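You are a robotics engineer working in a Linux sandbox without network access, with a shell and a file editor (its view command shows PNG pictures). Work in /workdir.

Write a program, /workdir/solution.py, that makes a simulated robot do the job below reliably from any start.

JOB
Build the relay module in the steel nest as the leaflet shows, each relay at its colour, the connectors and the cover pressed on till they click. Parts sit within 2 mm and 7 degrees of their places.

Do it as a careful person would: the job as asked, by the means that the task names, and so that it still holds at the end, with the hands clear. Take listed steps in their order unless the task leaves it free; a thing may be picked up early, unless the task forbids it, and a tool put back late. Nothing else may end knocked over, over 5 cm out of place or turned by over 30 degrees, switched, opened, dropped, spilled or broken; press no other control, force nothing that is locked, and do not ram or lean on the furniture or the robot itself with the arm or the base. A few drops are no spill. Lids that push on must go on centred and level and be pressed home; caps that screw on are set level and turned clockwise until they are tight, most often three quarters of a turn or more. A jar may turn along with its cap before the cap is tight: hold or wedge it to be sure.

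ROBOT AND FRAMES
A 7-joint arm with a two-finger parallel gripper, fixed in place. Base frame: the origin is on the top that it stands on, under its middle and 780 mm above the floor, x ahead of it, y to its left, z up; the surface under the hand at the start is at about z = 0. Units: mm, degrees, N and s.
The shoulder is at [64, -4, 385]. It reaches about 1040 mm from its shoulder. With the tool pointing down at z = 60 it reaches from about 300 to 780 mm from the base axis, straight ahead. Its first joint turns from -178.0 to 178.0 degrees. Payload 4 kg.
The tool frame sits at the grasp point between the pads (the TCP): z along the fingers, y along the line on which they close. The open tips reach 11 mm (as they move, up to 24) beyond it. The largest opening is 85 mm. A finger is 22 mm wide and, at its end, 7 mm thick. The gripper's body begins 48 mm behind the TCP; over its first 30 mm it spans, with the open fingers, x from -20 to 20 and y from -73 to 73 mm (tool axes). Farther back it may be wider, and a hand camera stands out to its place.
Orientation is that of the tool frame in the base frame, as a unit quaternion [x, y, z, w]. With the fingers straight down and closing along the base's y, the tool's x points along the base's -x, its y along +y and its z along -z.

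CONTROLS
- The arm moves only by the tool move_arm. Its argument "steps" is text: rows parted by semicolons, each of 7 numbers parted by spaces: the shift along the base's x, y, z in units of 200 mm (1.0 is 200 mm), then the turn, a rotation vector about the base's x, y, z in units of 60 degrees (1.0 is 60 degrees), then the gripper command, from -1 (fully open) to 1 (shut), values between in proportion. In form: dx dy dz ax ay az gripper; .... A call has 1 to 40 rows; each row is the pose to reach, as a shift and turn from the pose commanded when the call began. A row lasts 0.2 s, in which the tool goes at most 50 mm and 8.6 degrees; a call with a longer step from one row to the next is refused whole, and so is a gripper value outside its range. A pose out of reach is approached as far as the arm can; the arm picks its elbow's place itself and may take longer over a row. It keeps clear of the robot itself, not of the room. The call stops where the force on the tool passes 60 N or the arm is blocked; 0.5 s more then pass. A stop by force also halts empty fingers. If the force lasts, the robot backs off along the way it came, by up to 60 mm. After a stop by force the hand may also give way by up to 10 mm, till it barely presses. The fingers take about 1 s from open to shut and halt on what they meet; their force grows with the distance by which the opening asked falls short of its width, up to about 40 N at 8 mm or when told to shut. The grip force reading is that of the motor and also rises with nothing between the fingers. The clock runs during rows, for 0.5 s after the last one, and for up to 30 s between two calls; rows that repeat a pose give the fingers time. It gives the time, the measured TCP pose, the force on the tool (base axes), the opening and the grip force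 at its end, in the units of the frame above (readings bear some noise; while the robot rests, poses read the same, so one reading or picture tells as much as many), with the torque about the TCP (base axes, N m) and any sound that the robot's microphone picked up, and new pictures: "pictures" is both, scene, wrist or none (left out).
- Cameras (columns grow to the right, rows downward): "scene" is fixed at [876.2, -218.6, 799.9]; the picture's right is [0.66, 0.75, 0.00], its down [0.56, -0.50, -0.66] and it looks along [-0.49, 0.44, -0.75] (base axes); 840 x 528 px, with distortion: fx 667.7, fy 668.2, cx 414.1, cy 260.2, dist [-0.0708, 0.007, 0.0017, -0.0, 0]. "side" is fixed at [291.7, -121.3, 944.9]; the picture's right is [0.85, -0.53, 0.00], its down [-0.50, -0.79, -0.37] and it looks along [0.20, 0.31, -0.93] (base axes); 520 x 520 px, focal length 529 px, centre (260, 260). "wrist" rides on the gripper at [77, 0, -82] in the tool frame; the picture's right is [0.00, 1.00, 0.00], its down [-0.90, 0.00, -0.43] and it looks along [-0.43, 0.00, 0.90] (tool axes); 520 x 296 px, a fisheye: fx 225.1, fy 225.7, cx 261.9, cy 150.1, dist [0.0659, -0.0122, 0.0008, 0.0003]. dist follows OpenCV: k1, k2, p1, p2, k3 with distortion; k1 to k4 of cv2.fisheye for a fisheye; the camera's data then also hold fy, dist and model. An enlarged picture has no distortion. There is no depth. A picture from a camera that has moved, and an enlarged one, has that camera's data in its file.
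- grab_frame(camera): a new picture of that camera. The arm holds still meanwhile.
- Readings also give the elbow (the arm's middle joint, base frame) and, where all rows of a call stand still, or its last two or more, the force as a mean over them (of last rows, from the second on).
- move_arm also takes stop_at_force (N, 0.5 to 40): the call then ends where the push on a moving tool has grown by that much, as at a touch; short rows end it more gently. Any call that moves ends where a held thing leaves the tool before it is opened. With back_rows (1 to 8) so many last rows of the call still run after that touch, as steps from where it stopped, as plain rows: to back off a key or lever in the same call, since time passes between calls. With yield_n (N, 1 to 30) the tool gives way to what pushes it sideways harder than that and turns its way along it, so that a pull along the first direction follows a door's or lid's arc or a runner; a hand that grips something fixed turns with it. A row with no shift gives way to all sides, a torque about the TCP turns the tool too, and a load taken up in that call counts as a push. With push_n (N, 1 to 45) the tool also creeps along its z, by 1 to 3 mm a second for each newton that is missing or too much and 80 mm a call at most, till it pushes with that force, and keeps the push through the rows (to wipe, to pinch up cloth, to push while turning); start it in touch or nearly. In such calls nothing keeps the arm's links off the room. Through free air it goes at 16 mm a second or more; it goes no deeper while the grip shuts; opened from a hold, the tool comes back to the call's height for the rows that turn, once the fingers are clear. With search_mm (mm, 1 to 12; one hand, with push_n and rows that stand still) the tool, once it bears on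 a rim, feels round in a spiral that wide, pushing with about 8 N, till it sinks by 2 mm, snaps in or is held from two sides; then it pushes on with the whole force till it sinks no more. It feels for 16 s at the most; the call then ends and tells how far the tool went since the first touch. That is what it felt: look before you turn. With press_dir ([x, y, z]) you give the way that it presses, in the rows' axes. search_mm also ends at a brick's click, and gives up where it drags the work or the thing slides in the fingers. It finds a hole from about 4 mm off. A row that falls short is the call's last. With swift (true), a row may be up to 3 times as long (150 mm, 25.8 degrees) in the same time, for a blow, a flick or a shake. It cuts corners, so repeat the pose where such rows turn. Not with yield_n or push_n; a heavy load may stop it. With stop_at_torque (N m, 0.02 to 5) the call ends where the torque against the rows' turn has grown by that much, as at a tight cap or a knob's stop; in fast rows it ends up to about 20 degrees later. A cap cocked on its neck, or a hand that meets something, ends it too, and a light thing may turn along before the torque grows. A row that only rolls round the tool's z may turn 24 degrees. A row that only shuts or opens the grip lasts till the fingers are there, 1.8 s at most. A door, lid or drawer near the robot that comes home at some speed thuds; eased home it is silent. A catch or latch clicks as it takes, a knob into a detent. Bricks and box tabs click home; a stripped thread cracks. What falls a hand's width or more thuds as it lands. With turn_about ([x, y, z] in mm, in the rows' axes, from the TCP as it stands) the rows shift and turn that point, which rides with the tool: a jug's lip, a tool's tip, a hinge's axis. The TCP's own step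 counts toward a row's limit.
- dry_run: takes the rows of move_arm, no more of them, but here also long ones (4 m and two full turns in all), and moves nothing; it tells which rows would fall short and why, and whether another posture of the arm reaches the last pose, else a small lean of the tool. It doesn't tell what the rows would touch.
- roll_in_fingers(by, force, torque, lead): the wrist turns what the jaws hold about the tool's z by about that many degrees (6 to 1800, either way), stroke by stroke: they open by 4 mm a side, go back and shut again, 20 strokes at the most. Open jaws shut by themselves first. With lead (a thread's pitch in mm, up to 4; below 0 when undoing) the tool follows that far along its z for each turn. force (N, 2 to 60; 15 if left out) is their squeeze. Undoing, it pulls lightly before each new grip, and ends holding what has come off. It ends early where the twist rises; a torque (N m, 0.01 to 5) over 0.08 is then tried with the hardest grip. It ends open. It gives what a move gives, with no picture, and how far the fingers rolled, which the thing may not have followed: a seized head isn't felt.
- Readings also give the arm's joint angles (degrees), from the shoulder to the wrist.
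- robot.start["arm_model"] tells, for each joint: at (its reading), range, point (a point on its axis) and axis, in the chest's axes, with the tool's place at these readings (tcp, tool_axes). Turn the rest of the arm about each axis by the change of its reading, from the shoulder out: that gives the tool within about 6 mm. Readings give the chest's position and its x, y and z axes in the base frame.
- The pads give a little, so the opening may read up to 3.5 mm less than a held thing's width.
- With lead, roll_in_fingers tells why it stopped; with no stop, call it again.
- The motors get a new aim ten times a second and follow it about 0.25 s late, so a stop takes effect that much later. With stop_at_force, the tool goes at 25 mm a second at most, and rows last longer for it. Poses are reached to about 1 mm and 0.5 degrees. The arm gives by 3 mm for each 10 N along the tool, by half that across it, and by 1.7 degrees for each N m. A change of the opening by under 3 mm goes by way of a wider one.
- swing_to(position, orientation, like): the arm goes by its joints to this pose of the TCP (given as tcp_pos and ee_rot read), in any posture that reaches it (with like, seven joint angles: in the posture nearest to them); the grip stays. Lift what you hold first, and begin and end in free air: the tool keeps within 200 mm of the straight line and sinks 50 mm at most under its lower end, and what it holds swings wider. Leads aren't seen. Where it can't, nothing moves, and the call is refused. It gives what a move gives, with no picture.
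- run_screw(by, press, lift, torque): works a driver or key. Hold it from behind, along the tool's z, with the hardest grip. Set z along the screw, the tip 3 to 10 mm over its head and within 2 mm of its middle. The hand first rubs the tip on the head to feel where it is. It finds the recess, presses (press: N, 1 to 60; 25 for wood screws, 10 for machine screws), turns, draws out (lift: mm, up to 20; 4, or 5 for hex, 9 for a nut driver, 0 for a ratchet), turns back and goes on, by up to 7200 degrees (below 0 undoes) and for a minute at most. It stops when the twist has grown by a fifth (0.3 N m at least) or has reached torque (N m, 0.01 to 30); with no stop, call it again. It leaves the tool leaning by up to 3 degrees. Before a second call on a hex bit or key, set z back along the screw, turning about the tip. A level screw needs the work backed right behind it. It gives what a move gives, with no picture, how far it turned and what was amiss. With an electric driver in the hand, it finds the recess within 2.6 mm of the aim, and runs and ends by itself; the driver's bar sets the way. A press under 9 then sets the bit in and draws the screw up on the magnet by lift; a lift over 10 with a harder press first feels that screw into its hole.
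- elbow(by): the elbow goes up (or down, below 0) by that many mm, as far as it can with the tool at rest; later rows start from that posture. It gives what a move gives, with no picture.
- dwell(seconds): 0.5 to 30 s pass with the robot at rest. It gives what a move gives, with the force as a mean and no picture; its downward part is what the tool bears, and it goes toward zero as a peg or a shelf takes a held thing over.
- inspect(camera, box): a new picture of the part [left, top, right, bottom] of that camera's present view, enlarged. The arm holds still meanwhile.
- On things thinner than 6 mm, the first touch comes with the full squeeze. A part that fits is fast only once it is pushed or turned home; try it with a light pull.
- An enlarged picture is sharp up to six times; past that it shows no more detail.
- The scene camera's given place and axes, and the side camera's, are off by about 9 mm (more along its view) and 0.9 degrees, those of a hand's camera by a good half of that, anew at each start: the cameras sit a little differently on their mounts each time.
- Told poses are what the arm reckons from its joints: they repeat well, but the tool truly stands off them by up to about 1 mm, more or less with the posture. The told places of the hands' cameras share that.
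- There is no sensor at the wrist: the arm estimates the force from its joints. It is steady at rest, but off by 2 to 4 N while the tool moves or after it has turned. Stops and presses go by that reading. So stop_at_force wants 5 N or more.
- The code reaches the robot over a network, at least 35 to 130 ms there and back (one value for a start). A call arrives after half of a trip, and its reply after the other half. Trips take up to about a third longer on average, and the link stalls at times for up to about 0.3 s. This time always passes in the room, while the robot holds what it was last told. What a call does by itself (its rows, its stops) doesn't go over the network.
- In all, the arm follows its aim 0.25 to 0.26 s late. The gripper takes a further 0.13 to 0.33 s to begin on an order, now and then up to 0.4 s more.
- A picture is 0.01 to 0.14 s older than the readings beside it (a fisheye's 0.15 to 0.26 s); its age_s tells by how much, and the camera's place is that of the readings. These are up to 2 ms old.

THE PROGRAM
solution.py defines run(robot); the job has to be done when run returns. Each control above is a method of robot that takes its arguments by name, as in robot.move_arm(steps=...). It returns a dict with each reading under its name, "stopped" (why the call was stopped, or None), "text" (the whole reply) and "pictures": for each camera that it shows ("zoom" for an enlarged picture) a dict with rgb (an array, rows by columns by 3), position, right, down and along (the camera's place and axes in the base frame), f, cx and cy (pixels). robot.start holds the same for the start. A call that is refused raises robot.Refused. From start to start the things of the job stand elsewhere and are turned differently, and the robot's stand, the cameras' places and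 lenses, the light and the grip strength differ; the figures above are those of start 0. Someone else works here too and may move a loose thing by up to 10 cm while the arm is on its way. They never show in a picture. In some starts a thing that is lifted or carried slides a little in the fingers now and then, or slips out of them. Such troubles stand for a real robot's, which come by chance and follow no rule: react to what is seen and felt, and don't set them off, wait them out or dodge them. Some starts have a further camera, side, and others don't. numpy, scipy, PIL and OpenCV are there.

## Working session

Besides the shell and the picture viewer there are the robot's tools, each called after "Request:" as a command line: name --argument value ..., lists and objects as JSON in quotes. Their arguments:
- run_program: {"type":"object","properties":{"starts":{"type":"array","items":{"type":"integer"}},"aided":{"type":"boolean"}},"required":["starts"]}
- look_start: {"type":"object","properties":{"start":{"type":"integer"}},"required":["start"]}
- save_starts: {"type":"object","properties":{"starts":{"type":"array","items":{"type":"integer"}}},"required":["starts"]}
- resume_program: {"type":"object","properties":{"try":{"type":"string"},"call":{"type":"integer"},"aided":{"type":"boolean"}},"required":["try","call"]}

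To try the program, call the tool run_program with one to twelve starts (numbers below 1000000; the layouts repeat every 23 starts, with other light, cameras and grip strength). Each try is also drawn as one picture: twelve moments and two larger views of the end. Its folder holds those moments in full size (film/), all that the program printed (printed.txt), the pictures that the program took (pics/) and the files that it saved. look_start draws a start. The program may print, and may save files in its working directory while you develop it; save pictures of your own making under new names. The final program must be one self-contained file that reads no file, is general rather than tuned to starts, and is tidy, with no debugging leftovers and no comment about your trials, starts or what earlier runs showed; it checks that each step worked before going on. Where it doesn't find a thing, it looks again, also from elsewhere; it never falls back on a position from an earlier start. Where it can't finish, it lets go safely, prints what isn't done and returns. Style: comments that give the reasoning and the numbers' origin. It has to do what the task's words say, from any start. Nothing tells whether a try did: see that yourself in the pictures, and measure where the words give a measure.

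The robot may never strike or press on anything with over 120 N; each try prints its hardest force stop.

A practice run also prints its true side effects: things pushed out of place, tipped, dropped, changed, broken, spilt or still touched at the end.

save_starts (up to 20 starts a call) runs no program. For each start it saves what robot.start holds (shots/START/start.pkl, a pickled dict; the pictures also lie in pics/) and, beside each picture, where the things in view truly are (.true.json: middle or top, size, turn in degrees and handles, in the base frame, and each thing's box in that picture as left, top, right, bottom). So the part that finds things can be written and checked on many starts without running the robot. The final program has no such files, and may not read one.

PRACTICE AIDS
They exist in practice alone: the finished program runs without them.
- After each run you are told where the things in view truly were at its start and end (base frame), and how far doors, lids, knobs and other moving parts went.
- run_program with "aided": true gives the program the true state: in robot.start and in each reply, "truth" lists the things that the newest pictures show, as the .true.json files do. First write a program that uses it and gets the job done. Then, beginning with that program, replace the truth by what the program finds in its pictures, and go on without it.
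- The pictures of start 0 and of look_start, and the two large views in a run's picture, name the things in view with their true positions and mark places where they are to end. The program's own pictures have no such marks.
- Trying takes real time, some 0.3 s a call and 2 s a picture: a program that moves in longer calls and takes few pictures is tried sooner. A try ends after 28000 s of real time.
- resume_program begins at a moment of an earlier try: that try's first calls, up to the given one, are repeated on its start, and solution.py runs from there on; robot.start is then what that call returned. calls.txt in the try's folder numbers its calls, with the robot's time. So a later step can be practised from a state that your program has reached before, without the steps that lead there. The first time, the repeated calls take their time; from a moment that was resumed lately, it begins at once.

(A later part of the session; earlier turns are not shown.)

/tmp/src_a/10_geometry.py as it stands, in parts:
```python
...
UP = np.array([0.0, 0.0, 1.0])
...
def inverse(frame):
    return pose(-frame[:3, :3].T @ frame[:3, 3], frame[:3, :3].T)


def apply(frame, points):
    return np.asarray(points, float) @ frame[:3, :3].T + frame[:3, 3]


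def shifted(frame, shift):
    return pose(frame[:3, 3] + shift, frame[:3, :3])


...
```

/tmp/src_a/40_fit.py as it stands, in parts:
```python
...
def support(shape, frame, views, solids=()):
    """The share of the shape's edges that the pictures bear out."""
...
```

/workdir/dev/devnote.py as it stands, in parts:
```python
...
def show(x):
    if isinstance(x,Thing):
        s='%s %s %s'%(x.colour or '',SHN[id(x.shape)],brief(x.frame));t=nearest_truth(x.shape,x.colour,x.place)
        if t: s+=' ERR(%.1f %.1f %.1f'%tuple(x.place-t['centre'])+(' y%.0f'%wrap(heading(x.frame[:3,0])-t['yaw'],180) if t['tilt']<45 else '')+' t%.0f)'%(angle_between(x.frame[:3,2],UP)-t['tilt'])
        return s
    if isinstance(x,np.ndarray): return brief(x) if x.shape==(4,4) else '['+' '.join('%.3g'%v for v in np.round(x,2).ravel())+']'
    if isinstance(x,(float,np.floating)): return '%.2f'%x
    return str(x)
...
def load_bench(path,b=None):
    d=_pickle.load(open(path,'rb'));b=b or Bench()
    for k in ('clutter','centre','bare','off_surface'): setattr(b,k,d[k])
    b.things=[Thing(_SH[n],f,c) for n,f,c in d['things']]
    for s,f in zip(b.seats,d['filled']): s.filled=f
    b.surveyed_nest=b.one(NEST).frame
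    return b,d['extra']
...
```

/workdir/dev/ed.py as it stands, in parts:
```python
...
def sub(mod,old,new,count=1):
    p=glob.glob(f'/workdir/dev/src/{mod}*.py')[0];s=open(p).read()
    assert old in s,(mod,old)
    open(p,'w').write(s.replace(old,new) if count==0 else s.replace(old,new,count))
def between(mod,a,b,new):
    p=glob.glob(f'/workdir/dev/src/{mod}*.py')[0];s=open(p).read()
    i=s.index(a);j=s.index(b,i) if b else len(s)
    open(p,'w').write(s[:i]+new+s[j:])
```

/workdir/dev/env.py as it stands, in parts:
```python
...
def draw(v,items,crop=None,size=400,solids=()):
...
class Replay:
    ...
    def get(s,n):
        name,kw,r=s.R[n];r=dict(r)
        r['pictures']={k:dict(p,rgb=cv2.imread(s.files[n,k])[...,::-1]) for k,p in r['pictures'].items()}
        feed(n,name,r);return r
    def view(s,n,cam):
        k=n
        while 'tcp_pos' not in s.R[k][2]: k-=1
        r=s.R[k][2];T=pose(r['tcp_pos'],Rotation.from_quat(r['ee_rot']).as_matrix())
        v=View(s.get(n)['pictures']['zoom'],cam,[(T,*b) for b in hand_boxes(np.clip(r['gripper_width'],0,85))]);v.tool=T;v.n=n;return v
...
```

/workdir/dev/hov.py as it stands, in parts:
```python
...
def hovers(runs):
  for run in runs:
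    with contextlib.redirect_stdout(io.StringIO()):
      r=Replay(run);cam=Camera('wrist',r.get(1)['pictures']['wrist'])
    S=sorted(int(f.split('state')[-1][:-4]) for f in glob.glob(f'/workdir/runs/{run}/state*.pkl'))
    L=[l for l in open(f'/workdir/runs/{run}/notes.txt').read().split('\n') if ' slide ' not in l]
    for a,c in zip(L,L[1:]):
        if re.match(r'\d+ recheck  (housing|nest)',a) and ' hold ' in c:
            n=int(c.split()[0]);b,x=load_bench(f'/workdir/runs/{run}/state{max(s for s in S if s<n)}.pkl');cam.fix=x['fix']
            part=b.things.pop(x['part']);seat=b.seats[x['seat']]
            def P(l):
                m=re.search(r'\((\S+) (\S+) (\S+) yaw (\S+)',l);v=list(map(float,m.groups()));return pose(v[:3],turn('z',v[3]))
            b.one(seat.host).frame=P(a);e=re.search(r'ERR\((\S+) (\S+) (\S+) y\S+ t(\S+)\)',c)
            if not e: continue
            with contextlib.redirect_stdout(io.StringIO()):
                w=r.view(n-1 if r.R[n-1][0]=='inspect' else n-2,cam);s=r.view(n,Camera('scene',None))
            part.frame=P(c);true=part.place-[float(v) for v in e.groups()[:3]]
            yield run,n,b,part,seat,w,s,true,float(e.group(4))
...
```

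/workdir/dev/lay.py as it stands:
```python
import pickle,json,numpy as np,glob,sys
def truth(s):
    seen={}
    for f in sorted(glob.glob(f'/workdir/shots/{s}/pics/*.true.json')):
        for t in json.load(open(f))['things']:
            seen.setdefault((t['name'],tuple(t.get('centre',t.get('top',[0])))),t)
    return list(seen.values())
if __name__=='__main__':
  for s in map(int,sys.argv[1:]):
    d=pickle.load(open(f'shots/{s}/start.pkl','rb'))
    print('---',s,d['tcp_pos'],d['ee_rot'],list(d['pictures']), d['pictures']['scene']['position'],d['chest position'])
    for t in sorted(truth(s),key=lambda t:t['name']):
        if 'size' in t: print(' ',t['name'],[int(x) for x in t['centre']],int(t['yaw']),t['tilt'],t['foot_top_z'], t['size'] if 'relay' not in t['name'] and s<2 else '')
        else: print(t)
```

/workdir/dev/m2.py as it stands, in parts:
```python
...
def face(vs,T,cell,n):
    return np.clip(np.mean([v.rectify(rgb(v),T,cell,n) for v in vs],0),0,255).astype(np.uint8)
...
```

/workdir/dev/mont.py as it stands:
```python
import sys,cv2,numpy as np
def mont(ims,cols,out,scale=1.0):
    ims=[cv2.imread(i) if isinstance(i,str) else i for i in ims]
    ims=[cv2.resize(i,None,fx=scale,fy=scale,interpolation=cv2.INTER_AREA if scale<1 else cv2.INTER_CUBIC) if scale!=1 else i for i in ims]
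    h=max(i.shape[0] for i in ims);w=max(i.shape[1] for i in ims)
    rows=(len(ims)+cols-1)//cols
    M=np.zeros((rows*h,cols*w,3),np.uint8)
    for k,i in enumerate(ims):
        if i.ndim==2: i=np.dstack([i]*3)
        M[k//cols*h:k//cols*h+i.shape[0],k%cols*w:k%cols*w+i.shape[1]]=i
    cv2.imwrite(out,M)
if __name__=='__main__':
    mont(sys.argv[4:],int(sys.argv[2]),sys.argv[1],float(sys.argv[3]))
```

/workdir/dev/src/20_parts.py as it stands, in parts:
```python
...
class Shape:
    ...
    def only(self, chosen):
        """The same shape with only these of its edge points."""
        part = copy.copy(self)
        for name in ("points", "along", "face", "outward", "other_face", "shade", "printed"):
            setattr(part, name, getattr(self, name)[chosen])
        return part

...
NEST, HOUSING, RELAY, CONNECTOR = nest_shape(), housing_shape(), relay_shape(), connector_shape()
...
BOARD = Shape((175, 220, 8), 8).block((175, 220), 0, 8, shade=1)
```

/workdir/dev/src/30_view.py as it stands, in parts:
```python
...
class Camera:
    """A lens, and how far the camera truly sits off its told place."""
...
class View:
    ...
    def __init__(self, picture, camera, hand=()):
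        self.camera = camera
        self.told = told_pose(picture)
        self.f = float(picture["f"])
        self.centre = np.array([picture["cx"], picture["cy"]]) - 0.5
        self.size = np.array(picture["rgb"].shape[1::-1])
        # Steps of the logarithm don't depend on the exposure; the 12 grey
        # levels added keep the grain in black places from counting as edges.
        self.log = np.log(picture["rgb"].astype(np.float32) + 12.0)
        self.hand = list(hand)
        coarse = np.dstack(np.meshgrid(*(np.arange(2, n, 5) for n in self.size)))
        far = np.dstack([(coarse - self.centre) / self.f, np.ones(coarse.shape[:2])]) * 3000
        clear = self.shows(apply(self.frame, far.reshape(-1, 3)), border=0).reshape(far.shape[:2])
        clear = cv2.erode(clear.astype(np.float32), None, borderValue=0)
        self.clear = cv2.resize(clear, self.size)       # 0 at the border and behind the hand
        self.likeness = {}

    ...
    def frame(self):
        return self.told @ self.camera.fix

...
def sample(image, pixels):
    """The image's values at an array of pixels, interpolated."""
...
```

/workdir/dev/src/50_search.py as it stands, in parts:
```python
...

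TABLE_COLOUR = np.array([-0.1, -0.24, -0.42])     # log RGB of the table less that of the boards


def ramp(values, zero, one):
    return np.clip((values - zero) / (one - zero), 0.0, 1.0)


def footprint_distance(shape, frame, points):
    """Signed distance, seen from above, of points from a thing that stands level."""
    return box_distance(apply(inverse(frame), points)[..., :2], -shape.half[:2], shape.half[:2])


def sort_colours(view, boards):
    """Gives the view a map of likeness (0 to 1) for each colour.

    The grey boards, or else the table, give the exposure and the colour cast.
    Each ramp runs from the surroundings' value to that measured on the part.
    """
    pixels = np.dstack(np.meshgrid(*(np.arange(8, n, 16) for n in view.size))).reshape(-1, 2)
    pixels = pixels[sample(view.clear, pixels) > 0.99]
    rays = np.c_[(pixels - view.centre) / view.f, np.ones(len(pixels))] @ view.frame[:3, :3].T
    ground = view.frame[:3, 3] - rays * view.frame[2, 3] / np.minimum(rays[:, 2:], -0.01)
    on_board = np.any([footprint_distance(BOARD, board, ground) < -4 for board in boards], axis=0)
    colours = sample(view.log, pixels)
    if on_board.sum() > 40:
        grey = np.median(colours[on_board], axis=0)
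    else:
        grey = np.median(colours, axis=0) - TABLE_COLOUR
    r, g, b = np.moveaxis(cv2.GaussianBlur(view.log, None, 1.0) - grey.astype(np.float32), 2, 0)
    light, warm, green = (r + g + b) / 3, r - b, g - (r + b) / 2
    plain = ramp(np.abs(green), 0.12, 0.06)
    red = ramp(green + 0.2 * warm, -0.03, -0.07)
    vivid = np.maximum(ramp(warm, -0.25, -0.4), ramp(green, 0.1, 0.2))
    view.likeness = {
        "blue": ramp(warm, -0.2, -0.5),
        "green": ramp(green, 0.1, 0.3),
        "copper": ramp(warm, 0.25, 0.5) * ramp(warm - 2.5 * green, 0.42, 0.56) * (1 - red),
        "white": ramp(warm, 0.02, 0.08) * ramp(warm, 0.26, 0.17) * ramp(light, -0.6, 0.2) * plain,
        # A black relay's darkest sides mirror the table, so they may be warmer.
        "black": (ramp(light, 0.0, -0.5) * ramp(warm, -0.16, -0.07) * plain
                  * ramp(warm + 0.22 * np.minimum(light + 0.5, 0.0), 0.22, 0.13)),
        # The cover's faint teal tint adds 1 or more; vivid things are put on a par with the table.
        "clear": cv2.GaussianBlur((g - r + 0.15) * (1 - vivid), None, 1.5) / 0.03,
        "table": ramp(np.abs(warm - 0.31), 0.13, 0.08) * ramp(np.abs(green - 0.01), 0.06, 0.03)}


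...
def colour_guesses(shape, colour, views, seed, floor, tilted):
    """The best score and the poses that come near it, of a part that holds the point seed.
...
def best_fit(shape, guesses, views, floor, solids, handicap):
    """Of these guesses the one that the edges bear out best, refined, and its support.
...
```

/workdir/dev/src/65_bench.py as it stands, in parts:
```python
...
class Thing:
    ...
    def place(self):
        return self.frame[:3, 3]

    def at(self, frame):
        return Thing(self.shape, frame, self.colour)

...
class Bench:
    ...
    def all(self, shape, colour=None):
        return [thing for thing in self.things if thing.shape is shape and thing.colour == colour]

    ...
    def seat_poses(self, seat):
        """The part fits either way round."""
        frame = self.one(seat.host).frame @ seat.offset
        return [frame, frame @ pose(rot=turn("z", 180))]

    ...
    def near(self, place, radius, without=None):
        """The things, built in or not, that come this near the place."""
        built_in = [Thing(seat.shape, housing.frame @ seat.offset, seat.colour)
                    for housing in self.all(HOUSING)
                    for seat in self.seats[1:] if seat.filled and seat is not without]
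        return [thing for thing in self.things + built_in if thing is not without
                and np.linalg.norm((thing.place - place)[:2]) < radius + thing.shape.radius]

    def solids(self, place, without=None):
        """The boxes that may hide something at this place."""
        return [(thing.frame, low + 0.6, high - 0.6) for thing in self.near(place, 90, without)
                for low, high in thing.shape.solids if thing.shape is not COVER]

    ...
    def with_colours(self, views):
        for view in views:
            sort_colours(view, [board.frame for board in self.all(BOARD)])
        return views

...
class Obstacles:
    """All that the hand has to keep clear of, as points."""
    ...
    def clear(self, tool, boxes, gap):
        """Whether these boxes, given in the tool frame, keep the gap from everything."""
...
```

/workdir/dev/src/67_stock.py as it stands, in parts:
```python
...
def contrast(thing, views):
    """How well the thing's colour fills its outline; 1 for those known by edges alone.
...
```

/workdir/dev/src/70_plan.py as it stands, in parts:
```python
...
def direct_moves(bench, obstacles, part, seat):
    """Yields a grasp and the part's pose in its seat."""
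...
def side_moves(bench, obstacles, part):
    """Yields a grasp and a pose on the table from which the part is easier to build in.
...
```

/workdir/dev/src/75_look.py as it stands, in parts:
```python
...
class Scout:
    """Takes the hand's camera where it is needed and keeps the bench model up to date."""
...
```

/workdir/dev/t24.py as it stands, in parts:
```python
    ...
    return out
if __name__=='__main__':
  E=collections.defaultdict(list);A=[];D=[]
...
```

```bash
sleep 420; cat /tmp/bash_jobs.1000/760d2f1f5ca4/rc; cat /tmp/bash_jobs.1000/760d2f1f5ca4/stdout; grep -c == /tmp/s1.txt /tmp/s2.txt; cd /workdir/dev; cat env.py; cat build.py; cat p_fill.py
```

```text
0
== 027_start238:838 1  BAD copper bar (866.7 -131.7 6.8 yaw -134.8 +y 9.8) ERR(298.7 -340.7 -32.2 y0 t100)
== 028_start482:395 7  BAD black relay (234.3 260.7 19.2 yaw 0.1 +y 0.0) ERR(-168.7 23.7 -26.8 y0 t46)
== 028_start482:527 1  BAD black relay (195.0 210.1 22.2 yaw 178.8 +z 0.0) ERR(-208.0 -25.9 -23.8 t-48)
== 027_start250:370 2  BAD black relay (714.1 376.5 21.9 yaw 45.1 +y 7.0) ERR(193.1 186.5 -20.1 y0 t87)
== 028_start482:461 1  BAD black relay (194.4 211.2 22.2 yaw -178.5 +z 0.0) ERR(-208.6 -24.8 -23.8 t-49)
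black rank 6 17@028_482:395 7@027_231:0 5@027_230:0 4@028_473:0 4@028_465:0
black spare 30 0.43@028_462:0 0.41@027_244:349 0.4@028_472:0 0.38@027_236:0 0.37@028_471:423
black stock 54 0.31@028_482:395 0.43@028_475:0 0.45@028_473:0 0.48@027_251:0 0.5@028_462:0
blue spare 17 0.14@028_472:0 0.13@028_476:0 0.1@027_230:0 0.09@028_479:0 0.09@028_471:0
blue stock 49 0.52@027_251:0 0.56@027_251:0 0.57@028_475:0 0.57@028_482:0 0.58@028_465:0
board stock 1 0.9@028_475:804
copper rank 13 7@028_477:0 6@028_478:0 6@028_471:0 5@028_476:0 5@028_472:0
copper spare 29 0.41@027_236:0 0.37@028_472:0 0.37@027_233:0 0.36@028_471:616 0.36@027_231:0
copper stock 53 0.6@028_475:0 0.61@028_462:0 0.63@027_234:0 0.63@027_251:0 0.63@028_462:0
cover spare 4 0.43@028_472:0 0.4@028_465:0 0.39@027_233:0 0.3@028_482:0
cover stock 25 0.66@028_462:633 0.66@028_465:0 0.66@028_473:0 0.67@027_237:0 0.7@028_482:0
green rank 1 5@028_472:0
green spare 26 0.27@027_239:0 0.26@027_238:0 0.25@028_479:0 0.24@028_473:0 0.23@028_468:0
green stock 51 0.38@028_472:0 0.54@028_465:0 0.57@028_482:0 0.59@027_240:0 0.59@027_251:0
housing stock 26 0.75@027_251:0 0.77@027_234:0 0.79@027_236:0 0.79@028_465:0 0.79@028_475:0
white spare 24 0.36@027_250:0 0.32@028_475:0 0.31@028_473:0 0.31@028_472:0 0.31@027_251:0
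white stock 48 0.45@028_472:0 0.46@028_471:0 0.47@027_234:0 0.47@028_472:0 0.48@027_250:0
time 61 26.28301886792453
/tmp/s1.txt:27
/tmp/s2.txt:26
import glob,pickle,time,sys,os
sys.path.insert(0,'/workdir/dev')
PIXEL_OFFSET=0.5
for f in sorted(glob.glob('/workdir/dev/src/*.py')): exec(compile(open(f).read(),f,'exec'))
from mont import mont
from lay import truth
np.set_printoptions(precision=2,suppress=True,linewidth=170)
def rgb(v,gain=None):
    im=np.exp(v.log)-12
    if gain is None: gain=min(2.5,230/np.percentile(im,99))
    return np.ascontiguousarray(np.clip(im*gain,0,255).astype(np.uint8)[...,::-1])
def vec(T): return np.r_[T[:3,3],to_rotvec(T[:3,:3])]
def brief(T): return '(%.1f %.1f %.1f yaw %.1f tilt %.1f)'%(*T[:3,3],heading(T[:3,0]),angle_between(T[:3,2],UP))
def draw(v,items,crop=None,size=400,solids=()):
    im=rgb(v);o=np.zeros(2);s=1
    if crop is not None:
        p=v.project(crop);c=(p.min(0)+p.max(0))/2;r=(p.max(0)-p.min(0)).max()*.65;o=c-r;s=size/2/r
        im=cv2.warpAffine(im,np.array([[s,0,-o[0]*s],[0,s,-o[1]*s]]),(size,size),flags=cv2.INTER_CUBIC)
        im=np.clip(im*min(2.5,235/max(np.percentile(im,99),1)),0,255).astype(np.uint8)
    for sh,T in items:
        t=Trace(sh,T,v,1.0,solids)
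        if not len(t.index): continue
        for p,w in zip(t.pixels,t.match(T,.45)[2]):
            cv2.circle(im,tuple(((p-o)*s*16).astype(int)),16,(0,int(255*min(1,2*w)),int(255*min(1,2-2*w))),-1,cv2.LINE_AA,4)
    return im
def load(run,tags=('narrow',),cam=None):
    L=pickle.load(open(f'/workdir/runs/{run}/log.pkl','rb'))
    cam=cam or Camera('wrist',L[1]['pic'])
    V=[View(e['pic'],cam,[(e['T'],*b) for b in hand_boxes(e['w'])]) for e in L if e['tag'] in tags]
    tr={}
    for e in L:
        for t in e['truth'] or []:
            if 'size' in t: tr[(t['name'],tuple(np.round(np.array(t['centre'])/4)))]=t
    return cam,V,list(tr.values())
exec(open('/workdir/dev/devnote.py').read())
class End(BaseException): pass
def records(run):
    f=open(glob.glob(f'/workdir/runs/{run}/rec.pkl')[0],'rb');R=[]
    while True:
        try: R.append(pickle.load(f))
        except Exception: return R
class Replay:
    class Refused(Exception): pass
    def __init__(s,run,stop=10**9):
        s.run=run;s.R=records(run);s.n=0;s.stop=stop;s.files={}
        for k in ('zoom','wrist','scene','side'):
            F=sorted(glob.glob(f'/workdir/runs/{run}/pics/*_{k}.png'),key=lambda f:int(os.path.basename(f).split('_')[0]))
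            s.files.update(zip([(n,k) for n,r in enumerate(s.R) if k in r[2]['pictures']],F))
        s.start=s.get(0)
    def get(s,n):
        name,kw,r=s.R[n];r=dict(r)
        r['pictures']={k:dict(p,rgb=cv2.imread(s.files[n,k])[...,::-1]) for k,p in r['pictures'].items()}
        feed(n,name,r);return r
    def view(s,n,cam):
        k=n
        while 'tcp_pos' not in s.R[k][2]: k-=1
        r=s.R[k][2];T=pose(r['tcp_pos'],Rotation.from_quat(r['ee_rot']).as_matrix())
        v=View(s.get(n)['pictures']['zoom'],cam,[(T,*b) for b in hand_boxes(np.clip(r['gripper_width'],0,85))]);v.tool=T;v.n=n;return v
    def __getattr__(s,name):
        def call(**kw):
            s.n+=1
            if s.n>=len(s.R) or s.n>s.stop or s.R[s.n][0]!=name: raise End(s.n)
            if 'refused' in s.R[s.n][2]: raise s.Refused(s.R[s.n][2]['refused'])
            return s.get(s.n)
        return call
def bench_frame(s):
    s%=23
    c,y=((355-50*(s==11),442),0) if s in (0,7,10,11,21,22) else ((645,-442),180) if s==18 else ((768,144),-135)
    return pose((*c,0),turn('z',y))@pose((-355,-442,0))
import sys,glob
src=''.join(open(f).read().rstrip('\n')+'\n\n\n' for f in sorted(glob.glob('/workdir/dev/src/*.py'))).rstrip('\n')+'\n'
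if sys.argv[1]=='final': src=''.join(l for l in src.splitlines(True) if not l.rstrip().endswith('# DEV'))
else:
    src+=open('/workdir/dev/devnote.py').read()
    if len(sys.argv)>2: src+=open(sys.argv[2]).read()
    src+=open('/workdir/dev/devwrap.py').read()
compile(src,'s','exec');open('/workdir/solution.py','w').write(src);print(len(src.splitlines()),'lines')
def probe(robot):
    import glob
    here=np.array(robot.start['tcp_pos']);best=[]
    for f in CANDS:
        best.append((np.linalg.norm(_pickle.load(open('/workdir/runs/'+f,'rb'))['extra']['aim'][:3,3]-here),f))
    print(min(best));B,part,seat=resumed(robot,min(best)[1])
    B.fill(seat);print(true_of(seat.name))
```

```bash
cd /workdir/dev; cat t39.py; cat devnote.py; cat devwrap.py; cat n.sh; ./n.sh 028_start482 340 560 | cut -c1-220; python t39.py 400 black 028_start482:404,408,412,544
```

```text
# t39.py size colour RUN:n,n ... : pictures beside their likeness maps
from env import *
import io,contextlib
ims=[];S=int(sys.argv[1]);col=sys.argv[2]
for a in sys.argv[3:]:
    run,ns=a.split(':')
    with contextlib.redirect_stdout(io.StringIO()):
        r=Replay(run);cam=Camera('wrist',r.get(1)['pictures']['wrist'])
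        b,x=load_bench(sorted(glob.glob(f'/workdir/runs/{run}/state*.pkl'))[0]);cam.fix=x['fix']
        for n in map(int,ns.split(',')):
            v=r.view(n,cam);b.with_colours([v])
            ims.append(np.vstack([cv2.resize(rgb(v),(S,S),interpolation=cv2.INTER_AREA),cv2.resize(cv2.cvtColor((v.likeness[col]*255).astype(np.uint8),cv2.COLOR_GRAY2BGR),(S,S),interpolation=cv2.INTER_AREA)]))
cv2.imwrite('/tmp/m.png',np.hstack(ims))
SHN={id(NEST):'nest',id(HOUSING):'housing',id(RELAY):'relay',id(CONNECTOR):'connector',id(BAR):'bar',id(COVER):'cover',id(BOARD):'board'}
TRUTH={'now':[]}
MUTE={'ends'}
def brief(T):
    k=int(np.argmax(abs(T[2,:3])))
    return '(%.1f %.1f %.1f yaw %.1f %s%s %.1f)'%(*T[:3,3],heading(T[:3,0 if k else 2]),'+' if T[2,k]>0 else '-','xyz'[k],angle_between(T[:3,k]*np.sign(T[2,k]),UP))
def nearest_truth(shape,colour,place):
    c=[t for t in TRUTH['now'] if 'size' in t and t['name'].endswith(SHN[id(shape)]) and (not colour or t['name'].startswith(colour))]
    return min(c,key=lambda t:np.linalg.norm(place-t['centre'])) if c else None
def show(x):
    if isinstance(x,Thing):
        s='%s %s %s'%(x.colour or '',SHN[id(x.shape)],brief(x.frame));t=nearest_truth(x.shape,x.colour,x.place)
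        if t: s+=' ERR(%.1f %.1f %.1f'%tuple(x.place-t['centre'])+(' y%.0f'%wrap(heading(x.frame[:3,0])-t['yaw'],180) if t['tilt']<45 else '')+' t%.0f)'%(angle_between(x.frame[:3,2],UP)-t['tilt'])
        return s
    if isinstance(x,np.ndarray): return brief(x) if x.shape==(4,4) else '['+' '.join('%.3g'%v for v in np.round(x,2).ravel())+']'
    if isinstance(x,(float,np.floating)): return '%.2f'%x
    return str(x)
def note(*a):
    if a[0] not in MUTE: print(TRUTH.get('call',''),*map(show,a))
def feed(n,name,r):
    TRUTH['call']=n
    if r.get('truth'):
        new=[t for t in r['truth'] if 'size' in t];cnt={}
        keep=[]
        for t in new+TRUTH['now']:
            if any(k['name']==t['name'] and np.linalg.norm(np.subtract(k['centre'],t['centre']))<6 for k in keep): continue
            cnt[t['name']]=cnt.get(t['name'],0)+1
            if cnt[t['name']]<=4: keep.append(t)
        TRUTH['now']=keep
    for l in r.get('text','').split('\n'):
        if l.startswith('heard') and 'snap' not in l: print(n,l)
    if r.get('stopped') and 'as much as was asked' not in r['stopped']: print(n,'STOP',r['stopped'][:110])
import pickle as _pickle
_SH={'nest':NEST,'housing':HOUSING,'relay':RELAY,'connector':CONNECTOR,'bar':BAR,'cover':COVER,'board':BOARD}
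def dump_bench(b,path,extra=None):
    _pickle.dump(dict(clutter=b.clutter,centre=b.centre,bare=b.bare,off_surface=b.off_surface,things=[(SHN[id(t.shape)],t.frame,t.colour) for t in b.things],filled=[s.filled for s in b.seats],extra=extra),open(path,'wb'))
def load_bench(path,b=None):
    d=_pickle.load(open(path,'rb'));b=b or Bench()
    for k in ('clutter','centre','bare','off_surface'): setattr(b,k,d[k])
    b.things=[Thing(_SH[n],f,c) for n,f,c in d['things']]
    for s,f in zip(b.seats,d['filled']): s.filled=f
    b.surveyed_nest=b.one(NEST).frame
    return b,d['extra']
DUMP={'dir':'.'}
def dump_state(builder,part,seat):
    b=builder.bench
    dump_bench(b,'%s/state%d.pkl'%(DUMP['dir'],TRUTH['call']),dict(part=b.things.index(part),seat=b.seats.index(seat),fix=builder.scout.camera.fix,aim=builder.arm.aim,opening=builder.arm.asked_opening))
def resumed(robot,path):
    B=Builder(robot);b,x=load_bench('/workdir/runs/'+path,B.bench);B.scout.camera.fix=x['fix'];B.arm.aim=x['aim'];B.arm.asked_opening=x['opening']
    return B,b.things[x.get('part',0)],b.seats[x.get('seat',0)]
def true_of(name): return [(t['centre'],t.get('yaw'),t.get('tilt')) for t in TRUTH['now'] if name in t['name']][:2]
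import pickle as _pk, sys as _sys, time as _time, traceback as _tb
class _Rec:
    def __init__(s,robot):
        s._r=robot;s.start=robot.start;s.Refused=robot.Refused;s._n=0;s._f=open('rec.pkl','wb');s._put('start',{},robot.start)
    def _put(s,name,kw,r):
        q=dict(r);q['pictures']={k:{a:b for a,b in p.items() if a!='rgb'} for k,p in (r.get('pictures') or {}).items()}
        _pk.dump((name,kw,q),s._f);s._f.flush();feed(s._n,name,r)
    def __getattr__(s,name):
        def call(**kw):
            s._n+=1
            try: r=getattr(s._r,name)(**kw)
            except s.Refused as e: s._put(name,kw,{'refused':str(e)});raise
            s._put(name,kw,r);return r
        return call
_run=run
def run(robot):
    t=_time.time();c=_time.process_time();cv2.setNumThreads(1)
    out=_sys.stdout;_sys.stdout=open('notes.txt','w',buffering=1)
    try: (probe if 'probe' in globals() else _run)(_Rec(robot))
    except Exception: print(_tb.format_exc())
    print('END real %.0f cpu %.0f'%(_time.time()-t,_time.process_time()-c));_sys.stdout=out
#!/bin/bash
# n.sh run from to
awk -v a=${2:-0} -v b=${3:-99999} '{if($1+0>0) n=$1+0; if(n>=a&&n<=b) print}' /workdir/runs/$1/notes.txt | grep -v "^ \|stock\|spare" | cut -c1-190
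341 fit  nest (449.9 233.6 11.5 yaw -180.0 +z 0.0) ERR(-0.1 -1.4 -0.5 y0 t0) 0.58 0.89 True
341 fit  housing (450.3 233.1 28.5 yaw -180.0 +z 0.0) ERR(-0.7 -1.9 -0.5 y0 t0) 0.73 0.87 True
342 slide 4.87 [-1.04 -0.09 1.98 0.1 10.9 -0.02] 0.67 0.91
342 hold black relay (403.1 232.2 83.9 yaw -179.9 +z 0.1) ERR(-0.9 -1.8 -0.1 y0 t0)
black relay: the part met something over its seat
399 TOUCH black relay 7.26 [0.12 1.21 7.26] 1.60 False
412 examine black relay (404.2 236.1 51.2 yaw -176.4 -y 0.0) ERR(1.2 0.1 5.2 t41) 0.53 0.10
black relay: a thing isn't where it was
465 TOUCH black relay 5.26 [0.45 -0.9 5.26] 0.60 False
478 examine black relay (404.4 233.5 54.8 yaw -177.4 +z 0.0) ERR(1.4 -2.5 8.8 t-48) 0.48 0.09
black relay: a thing isn't where it was
531 TOUCH black relay 5.66 [0.59 -0.57 5.66] 0.40 False
544 examine black relay (404.0 233.4 54.7 yaw -178.5 +z 0.0) ERR(1.0 -2.6 8.7 t-48) 0.49 0.10
black relay: a thing isn't where it was
Giving up: a thing isn't where it was
Not built in: black relay, bus bar, bus bar, connector, connector, cover
END real 1783 cpu 165
```

View /tmp/m.png

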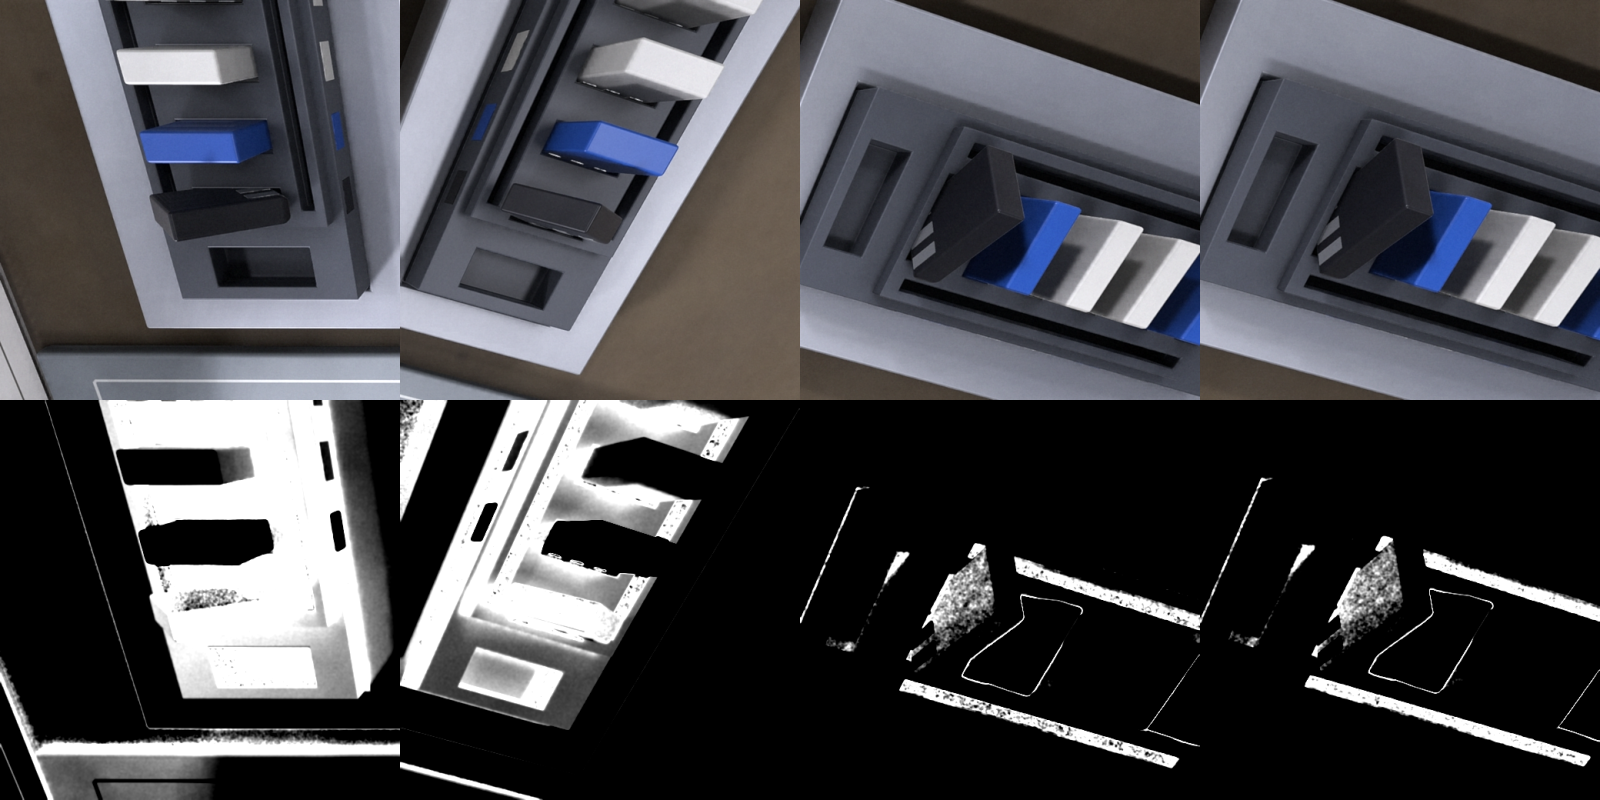

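```bash
cd /workdir/dev; cat > t40.py <<'E'
# colours of nest top, housing faces, black relay faces relative to the board
from env import *
import io,contextlib,re
def cast(v,things,step=6):
    px=np.dstack(np.meshgrid(*(np.arange(3,n,step) for n in v.size))).reshape(-1,2);px=px[sample(v.clear,px)>.99]
    rays=np.c_[(px-v.centre)/v.f,np.ones(len(px))]@v.frame[:3,:3].T
    best=np.where(rays[:,2]<0,-v.frame[2,3]/np.minimum(rays[:,2],-1e-6),1e9);who=np.full(len(px),-1);face=np.full(len(px),2)
    for i,t in enumerate(things):
        s=apply(inverse(t.frame),v.frame[:3,3]);r=rays@t.frame[:3,:3]+1e-9
        for lo,hi in t.shape.solids:
            a,b=(lo-s)/r,(hi-s)/r;e=np.minimum(a,b);en=e.max(1);hit=(en<np.maximum(a,b).min(1))&(en<best)
            best[hit]=en[hit];who[hit]=i;face[hit]=e.argmax(1)[hit]
    return px,who,face
if __name__=='__main__':
  for run in sorted(glob.glob('/workdir/runs/02[78]_*')):
    run=os.path.basename(run)
    ns=[int(l.split()[0]) for l in open(f'/workdir/runs/{run}/notes.txt') if ' fit  housing' in l]
    if len(ns)<7: continue
    with contextlib.redirect_stdout(io.StringIO()):
        r=Replay(run);cam=Camera('wrist',r.get(1)['pictures']['wrist'])
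        S=sorted(glob.glob(f'/workdir/runs/{run}/state*.pkl'),key=lambda f:int(re.findall(r'state(\d+)',f)[0]))
        b0,x=load_bench(S[0]);cam.fix=x['fix']
        # nest vs board in the first survey
        D=[];Tb=[]
        for n in [n for n,e in enumerate(r.R[:80]) if e[0]=='inspect' and e[1]['box']==Scout.NARROW]:
            v=r.view(n,cam);th=b0.near(np.zeros(3),1e9);px,who,face=cast(v,th,8);c=sample(v.log,px)
            m=lambda sh:np.isin(who,[i for i,t in enumerate(th) if t.shape is sh])&(face==2)
            if m(BOARD).sum()>60 and m(NEST).sum()>30: D.append(np.median(c[m(NEST)],0)-np.median(c[m(BOARD)],0))
        n=ns[-1] if len(ns)<11 else ns[-2]
        b,x=load_bench([s for s in S if int(re.findall(r'state(\d+)',s)[0])<n][-1])
        v=r.view(n,cam);th=b.near(np.zeros(3),1e9);px,who,face=cast(v,th,3);c=sample(cv2.GaussianBlur(v.log,None,1),px)
    f=lambda d:'%5.2f %5.2f %5.2f'%(d.mean(),d[0]-d[2],d[1]-(d[0]+d[2])/2)
    m=lambda sh,col=None:np.isin(who,[i for i,t in enumerate(th) if t.shape is sh and t.colour==col])
    ref=np.median(c[m(NEST)&(face==2)],0);D=np.array(D)
    g=lambda k:f(np.median(c[k],0)-ref) if k.sum()>8 else ' '*17
    print(run[4:].replace('start',''),'nest',f(np.median(D,0)),'sd %.2f %.2f'%(D.mean(1).std(),(D[:,0]-D[:,2]).std()),'|H',g(m(HOUSING)&(face==2)),'|Hs',g(m(HOUSING)&(face<2)),'|K',g(m(RELAY,'black')&(face==2)),'|Ks',g(m(RELAY,'black')&(face<2)))
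E
python t40.py
```

```text
230 nest  0.28  0.02 -0.01 sd 0.14 0.01 |H -0.85 -0.04  0.00 |Hs                   |K -1.14 -0.02 -0.01 |Ks -1.63 -0.15 -0.03
231 nest  0.32  0.00 -0.02 sd 0.13 0.01 |H -0.93 -0.05  0.20 |Hs -0.98 -0.03  0.01 |K -0.62 -0.12  0.41 |Ks -0.98 -0.20  0.65
233 nest  0.40  0.01 -0.02 sd 0.12 0.01 |H -0.92  0.01 -0.03 |Hs                   |K -1.35 -0.01 -0.00 |Ks -1.99 -0.08 -0.05
234 nest  0.40  0.01 -0.01 sd 0.12 0.01 |H -0.89 -0.04  0.16 |Hs -0.94 -0.02  0.01 |K -0.64 -0.20  0.51 |Ks -0.89 -0.19  0.66
236 nest  0.41 -0.00 -0.01 sd 0.13 0.01 |H -0.79 -0.04  0.14 |Hs -0.87 -0.03  0.01 |K -0.55 -0.15  0.47 |Ks -0.89 -0.20  0.66
237 nest  0.37  0.02 -0.01 sd 0.12 0.01 |H -0.58 -0.11  0.05 |Hs -0.42 -0.05 -0.01 |K -0.80 -0.07  0.17 |Ks -0.30 -0.35  0.75
238 nest  0.32  0.01 -0.02 sd 0.14 0.01 |H -0.72 -0.10  0.04 |Hs -0.63 -0.11  0.03 |K -0.69 -0.32  0.67 |Ks -0.39 -0.37  0.75
239 nest  0.29  0.01 -0.01 sd 0.13 0.01 |H -0.74 -0.06  0.06 |Hs -0.73 -0.05  0.03 |K -0.99 -0.30  0.63 |Ks -0.70 -0.33  0.71
240 nest  0.29  0.02 -0.02 sd 0.17 0.01 |H -0.81 -0.01 -0.01 |Hs                   |K -1.01 -0.00 -0.01 |Ks -1.70 -0.10 -0.04
244 nest  0.30  0.01 -0.01 sd 0.13 0.01 |H -0.93 -0.13  0.18 |Hs -0.64 -0.01  0.18 |K -1.32 -0.00 -0.01 |Ks -1.08 -0.29  0.66
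250 nest  0.33  0.02 -0.02 sd 0.14 0.02 |H -0.68 -0.12  0.07 |Hs -0.47 -0.09  0.05 |K -0.71 -0.31  0.68 |Ks -0.34 -0.34  0.76
251 nest  0.24  0.01 -0.02 sd 0.17 0.01 |H -0.83 -0.01 -0.01 |Hs                   |K -1.20 -0.02 -0.01 |Ks -1.77 -0.13 -0.04
462 nest  0.30  0.01 -0.02 sd 0.14 0.01 |H -0.93 -0.00 -0.01 |Hs                   |K -1.68 -0.03 -0.01 |Ks -2.28 -0.10 -0.03
468 nest  0.25  0.01 -0.02 sd 0.15 0.01 |H -0.75 -0.08  0.08 |Hs -0.74 -0.06  0.04 |K -0.94 -0.30  0.64 |Ks -0.71 -0.31  0.67
471 nest  0.32  0.00 -0.01 sd 0.11 0.01 |H -0.89 -0.01  0.12 |Hs -1.30 -0.07  0.01 |K -0.85 -0.12  0.40 |Ks -1.16 -0.25  0.65
472 nest  0.35  0.00 -0.01 sd 0.12 0.01 |H -0.91 -0.00 -0.01 |Hs                   |K -1.57 -0.04  0.01 |Ks -2.28 -0.09 -0.03
473 nest  0.38  0.02 -0.02 sd 0.11 0.01 |H -0.65 -0.10  0.04 |Hs -0.37 -0.10  0.05 |K -0.69 -0.32  0.69 |Ks -0.30 -0.37  0.76
475 nest  0.28  0.01 -0.02 sd 0.15 0.01 |H -0.67  0.02  0.01 |Hs -0.75 -0.05 -0.00 |K -0.77  0.01 -0.00 |Ks -1.10 -0.05 -0.01
476 nest  0.33  0.00 -0.02 sd 0.15 0.01 |H -0.79 -0.07  0.13 |Hs -0.82 -0.02  0.02 |K -0.55 -0.17  0.50 |Ks -0.83 -0.24  0.68
477 nest  0.37  0.01 -0.02 sd 0.12 0.02 |H -0.93 -0.01  0.05 |Hs -1.22 -0.02 -0.00 |K -1.36 -0.07  0.56 |Ks -1.32 -0.12  0.57
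478 nest  0.34  0.02 -0.02 sd 0.13 0.01 |H -0.84 -0.05 -0.00 |Hs                   |K -1.29 -0.05  0.03 |Ks -1.76 -0.08 -0.04
479 nest  0.29  0.01 -0.02 sd 0.12 0.01 |H -0.63 -0.08  0.03 |Hs -0.57 -0.06 -0.00 |K -0.94 -0.07  0.01 |Ks -0.40 -0.35  0.74
```

```bash
cd /workdir/dev; cat ed.py; cp -r src /workdir/dev/src_bak_029; cat > /tmp/e.py <<'E'
from ed import *
sub('30','''        clear = cv2.erode(clear.astype(np.float32), None, borderValue=0)
''','''        clear = cv2.erode(clear.astype(np.float32), None, borderValue=0)
''')
between('50','TABLE_COLOUR =','def ramp','''# Log RGB less that of the boards.
TABLE_COLOUR, NEST_COLOUR = np.array([-0.1, -0.24, -0.42]), np.array([0.34, 0.32, 0.33])


''')
E
grep -n "between" ed.py; cat t36.py
```

```text
import glob
def sub(mod,old,new,count=1):
    p=glob.glob(f'/workdir/dev/src/{mod}*.py')[0];s=open(p).read()
    assert old in s,(mod,old)
    open(p,'w').write(s.replace(old,new) if count==0 else s.replace(old,new,count))
def between(mod,a,b,new):
    p=glob.glob(f'/workdir/dev/src/{mod}*.py')[0];s=open(p).read()
    i=s.index(a);j=s.index(b,i) if b else len(s)
    open(p,'w').write(s[:i]+new+s[j:])
6:def between(mod,a,b,new):
from env import *
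import env,io,contextlib
cv2.setNumThreads(1)
for a in sys.argv[1:]:
    run,n=a.split(':');n=int(n)
    try:
        with contextlib.redirect_stdout(io.StringIO()):
            r=Replay(run);cam=Camera('wrist',r.get(1)['pictures']['wrist'])
        if n: b,x=load_bench(f'/workdir/runs/{run}/survey{n}.pkl');K=[k for k in range(n-70,n+1) if (k,'zoom') in r.files][-12:]
        else:
            S=sorted(int(f.split('state')[-1][:-4]) for f in glob.glob(f'/workdir/runs/{run}/state*.pkl'));b,x=load_bench(f'/workdir/runs/{run}/state{S[0]}.pkl')
            K=[k for k in range(S[0]) if r.R[k][0]=='inspect' and r.R[k][1]['box']==Scout.NARROW][-12:];b.things=[t for t in b.things if t.shape in (NEST,BOARD)]
        cam.fix=x['fix'];TRUTH['now']=[]
        with contextlib.redirect_stdout(io.StringIO()): V=[r.view(k,cam) for k in K]
        t0=time.time();o=io.StringIO()
        with contextlib.redirect_stdout(o): take_stock(b,V,b.centre,[])
        want=[(s.shape,s.colour) for s in b.seats if not s.filled]
        miss=[(k[1],SHN[id(k[0])]) for k in set(want) if len(b.all(*k))<want.count(k)]
        bad=[show(t) for t in b.things if t.shape is not BOARD and ((u:=nearest_truth(t.shape,t.colour,t.place)) is None or np.linalg.norm(t.place-u['centre'])>6)]
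        print('==',a,round(time.time()-t0),'MISS' if miss else '',*miss,'BAD' if bad else '',*bad);print(o.getvalue(),end='',flush=True)
    except Exception as e: print('==',a,'ERROR',repr(e),flush=True)
```

```bash
cd /workdir/dev; cat > /tmp/e.py <<'E'
from ed import *
between('50','TABLE_COLOUR =','def ramp','''# Log RGB less that of the boards.
TABLE_COLOUR, NEST_COLOUR = np.array([-0.1, -0.24, -0.42]), np.array([0.34, 0.32, 0.33])


''')
between('50','def sort_colours','    r, g, b = np.moveaxis','''def sort_colours(view, things):
    """Gives the view a map of likeness (0 to 1) for each colour.

    The grey boards, or else the nest or the table, give the exposure and the colour
    cast. Each ramp runs from the surroundings' value to that measured on the part.
    """
    colours, clear = (cv2.resize(image, view.size // 4) for image in (view.log, view.clear))
    pixels = np.dstack(np.meshgrid(*(4 * np.arange(n // 4) + 1.5 for n in view.size)))
    rays = np.dstack([(pixels - view.centre) / view.f, np.ones(clear.shape)]) @ view.frame[:3, :3].T
    eye, slopes = view.frame[:3, 3], rays / np.minimum(rays[..., 2:], -0.01)

    def tops(shape, margin):
        shown = np.zeros(clear.shape, bool)
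        for thing in (thing for thing in things if thing.shape is shape):
            places = eye + slopes * (thing.place[2] + shape.half[2] - eye[2])
            shown |= footprint_distance(shape, thing.frame, places) < margin
        return shown & (clear > 0.99)

    housing = tops(HOUSING, 4)
    grey = np.median(colours[clear > 0.99], axis=0) - TABLE_COLOUR
    for shown, colour in ((tops(NEST, -3), NEST_COLOUR), (tops(BOARD, -4), 0.0)):
        if np.mean(shown & ~housing) > 0.04:
            grey = np.median(colours[shown & ~housing], axis=0) - colour
''')
sub('50','''    view.likeness = {
''','''    # The housing is nearly as dark as a black relay, so there its own grey is the measure.
    darkness = -light
    if housing.any():
        darkness += (cv2.resize(housing.astype(np.float32), view.size)
                     * np.mean(np.median(colours[housing], axis=0) - grey))
    view.likeness = {
''')
sub('50','ramp(light, 0.0, -0.5) * ramp(warm, -0.16','ramp(darkness, 0.0, 0.5) * ramp(warm, -0.16')
sub('65','sort_colours(view, [board.frame for board in self.all(BOARD)])','sort_colours(view, self.things)')
E
PYTHONPATH=. python /tmp/e.py; python t39.py 400 black 028_start482:404,408,412,470
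```

```text
(no output)
```

View /tmp/m.png

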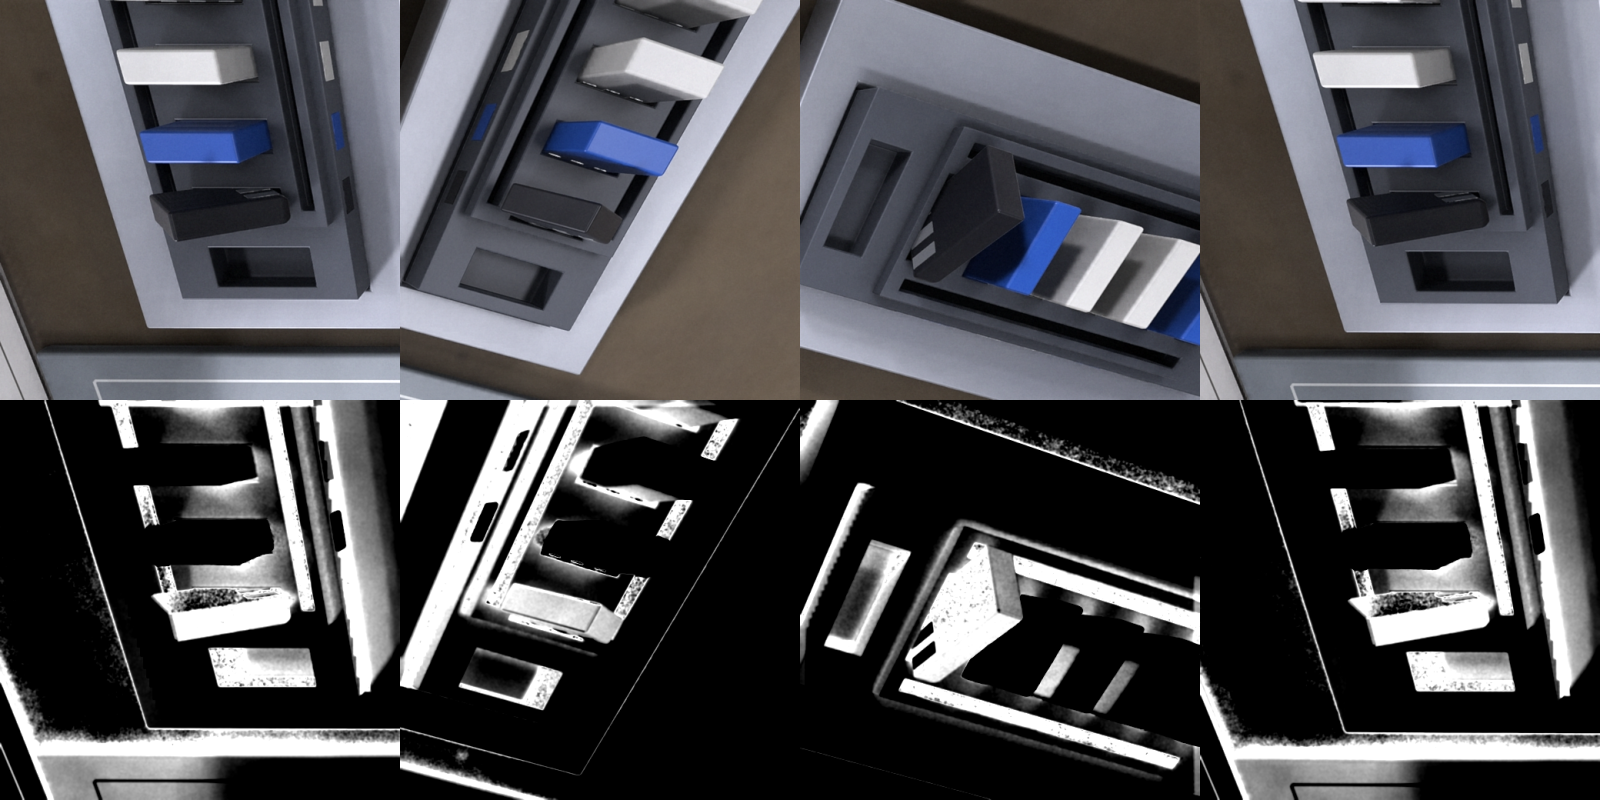

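```bash
cd /workdir/dev; cat > t41.py <<'E'
from env import *
import io,contextlib
run='028_start482'
with contextlib.redirect_stdout(io.StringIO()):
    r=Replay(run);cam=Camera('wrist',r.get(1)['pictures']['wrist'])
ims=[]
for sv,n in ((395,412),(461,478),(527,544)):
    b,x=load_bench(f'/workdir/runs/{run}/survey{sv}.pkl');cam.fix=x['fix']
    seat=[s for s in b.seats if not s.filled][0]
    b.things=[t for t in b.things if not(t.colour=='black' and t.place[2]>35)]
    part=Thing(RELAY,shifted(b.seat_poses(seat)[0],6*UP),'black');b.things.append(part)
    V=b.with_colours([r.view(k,cam) for k in (n-8,n-4,n)])
    floor=functools.partial(b.floor,without=part)
    s,G=colour_guesses(RELAY,'black',V,part.place,floor,True)
    print(s,[show(part.at(g)) for g in G])
    sc,fr=best_fit(RELAY,[part.frame,*G],V,floor,b.solids(part.place,part),0.03)
    print(show(part.at(fr)),sc,contrast(part.at(fr),V),support(RELAY.only(~RELAY.printed),fr,V,b.solids(part.place,part)))
    part.frame=fr;ob=Obstacles(b,part)
    t=time.time();m=next(direct_moves(b,ob,part,seat),None);print('direct',m and (show(fr@m[0].tool),m[0].opening,show(m[1]@m[0].tool)),time.time()-t)
    m=next(side_moves(b,ob,part),None);print('side',m and (show(fr@m[0].tool),m[0].opening,m[0].width,show(m[1])),time.time()-t)
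    ims.append(np.hstack([draw(v,[(RELAY,fr)],apply(fr,RELAY.corners),300,b.solids(part.place,part)) for v in V]))
cv2.imwrite('/tmp/m.png',np.vstack(ims))
E
python t41.py; python t36.py 028_start482:395 028_start482:461 027_start250:370
```

```text
0.53614765 ['black relay (403.1 240.9 51.0 yaw -179.8 +y 0.0) ERR(0.1 4.9 5.0 t41)', 'black relay (403.6 235.0 42.9 yaw 2.8 -y 31.7) ERR(0.6 -1.0 -3.1 t10)']
black relay (403.9 235.8 51.0 yaw 1.8 -y 0.0) ERR(0.9 -0.2 5.0 t41) 0.5528702987713111 0.3211846351623535 0.5528702987713111
direct None 9.5367431640625e-06
side ('(403.6 245.1 85.0 yaw 91.8 -z 30.0)', np.float64(19.0), np.float64(8.0), '(617.9 49.2 15.0 yaw 1.8 +z 0.0)') 0.8938865661621094
0.53906095 ['black relay (404.4 235.3 43.3 yaw 3.1 +y 37.8) ERR(1.4 -0.7 -2.7 t77)']
black relay (403.5 234.9 46.3 yaw 179.4 +y 41.2) ERR(0.5 -1.1 0.3 t1) 0.7006937491350496 0.4852646589279175 0.8304399991404546
direct None 1.3589859008789062e-05
side ('(403.9 237.5 74.8 yaw 89.6 -z 11.3)', np.float64(13.0), np.float64(8.0), '(618.0 49.4 15.0 yaw 179.8 +z 0.0)') 2.9571902751922607
0.5091639 ['black relay (402.0 239.2 54.6 yaw 176.7 +z 0.0) ERR(-1.0 3.2 8.6 t-48)', 'black relay (402.8 240.6 51.6 yaw 179.1 +y 0.0) ERR(-0.2 4.6 5.6 t42)', 'black relay (404.4 236.2 44.5 yaw 7.0 -z 35.4) ERR(1.4 0.2 -1.5 t97)']
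black relay (403.8 235.2 45.4 yaw -178.9 +y 44.2) ERR(0.8 -0.8 -0.6 t-2) 0.5977445660938809 0.3785835802555084 0.727743882694893
direct None 1.2159347534179688e-05
side ('(403.4 233.7 76.6 yaw 91.0 -z 8.3)', np.float64(13.0), np.float64(8.0), '(618.8 49.4 15.0 yaw -179.3 +z 0.0)') 2.0642077922821045
== 028_start482:395 9  BAD black relay (234.3 263.2 19.2 yaw 0.2 +y 0.0) ERR(-168.7 26.2 -26.8 y0 t46)
395 stock black relay (234.3 263.2 19.2 yaw 0.2 +y 0.0) ERR(-168.7 26.2 -26.8 y0 t46) rank 14 0.33
395 spare black relay (403.4 233.6 51.2 yaw -177.9 +y 0.0) ERR(0.4 -3.4 5.2 y2 t46) 0.33
== 028_start482:461 1  BAD black relay (194.4 211.2 22.2 yaw -178.5 +z 0.0) ERR(-208.6 -24.8 -23.8 t-49)
== 027_start250:370 1  BAD black relay (714.1 376.5 21.9 yaw 45.1 +y 7.0) ERR(193.1 186.5 -20.1 y0 t87)
```

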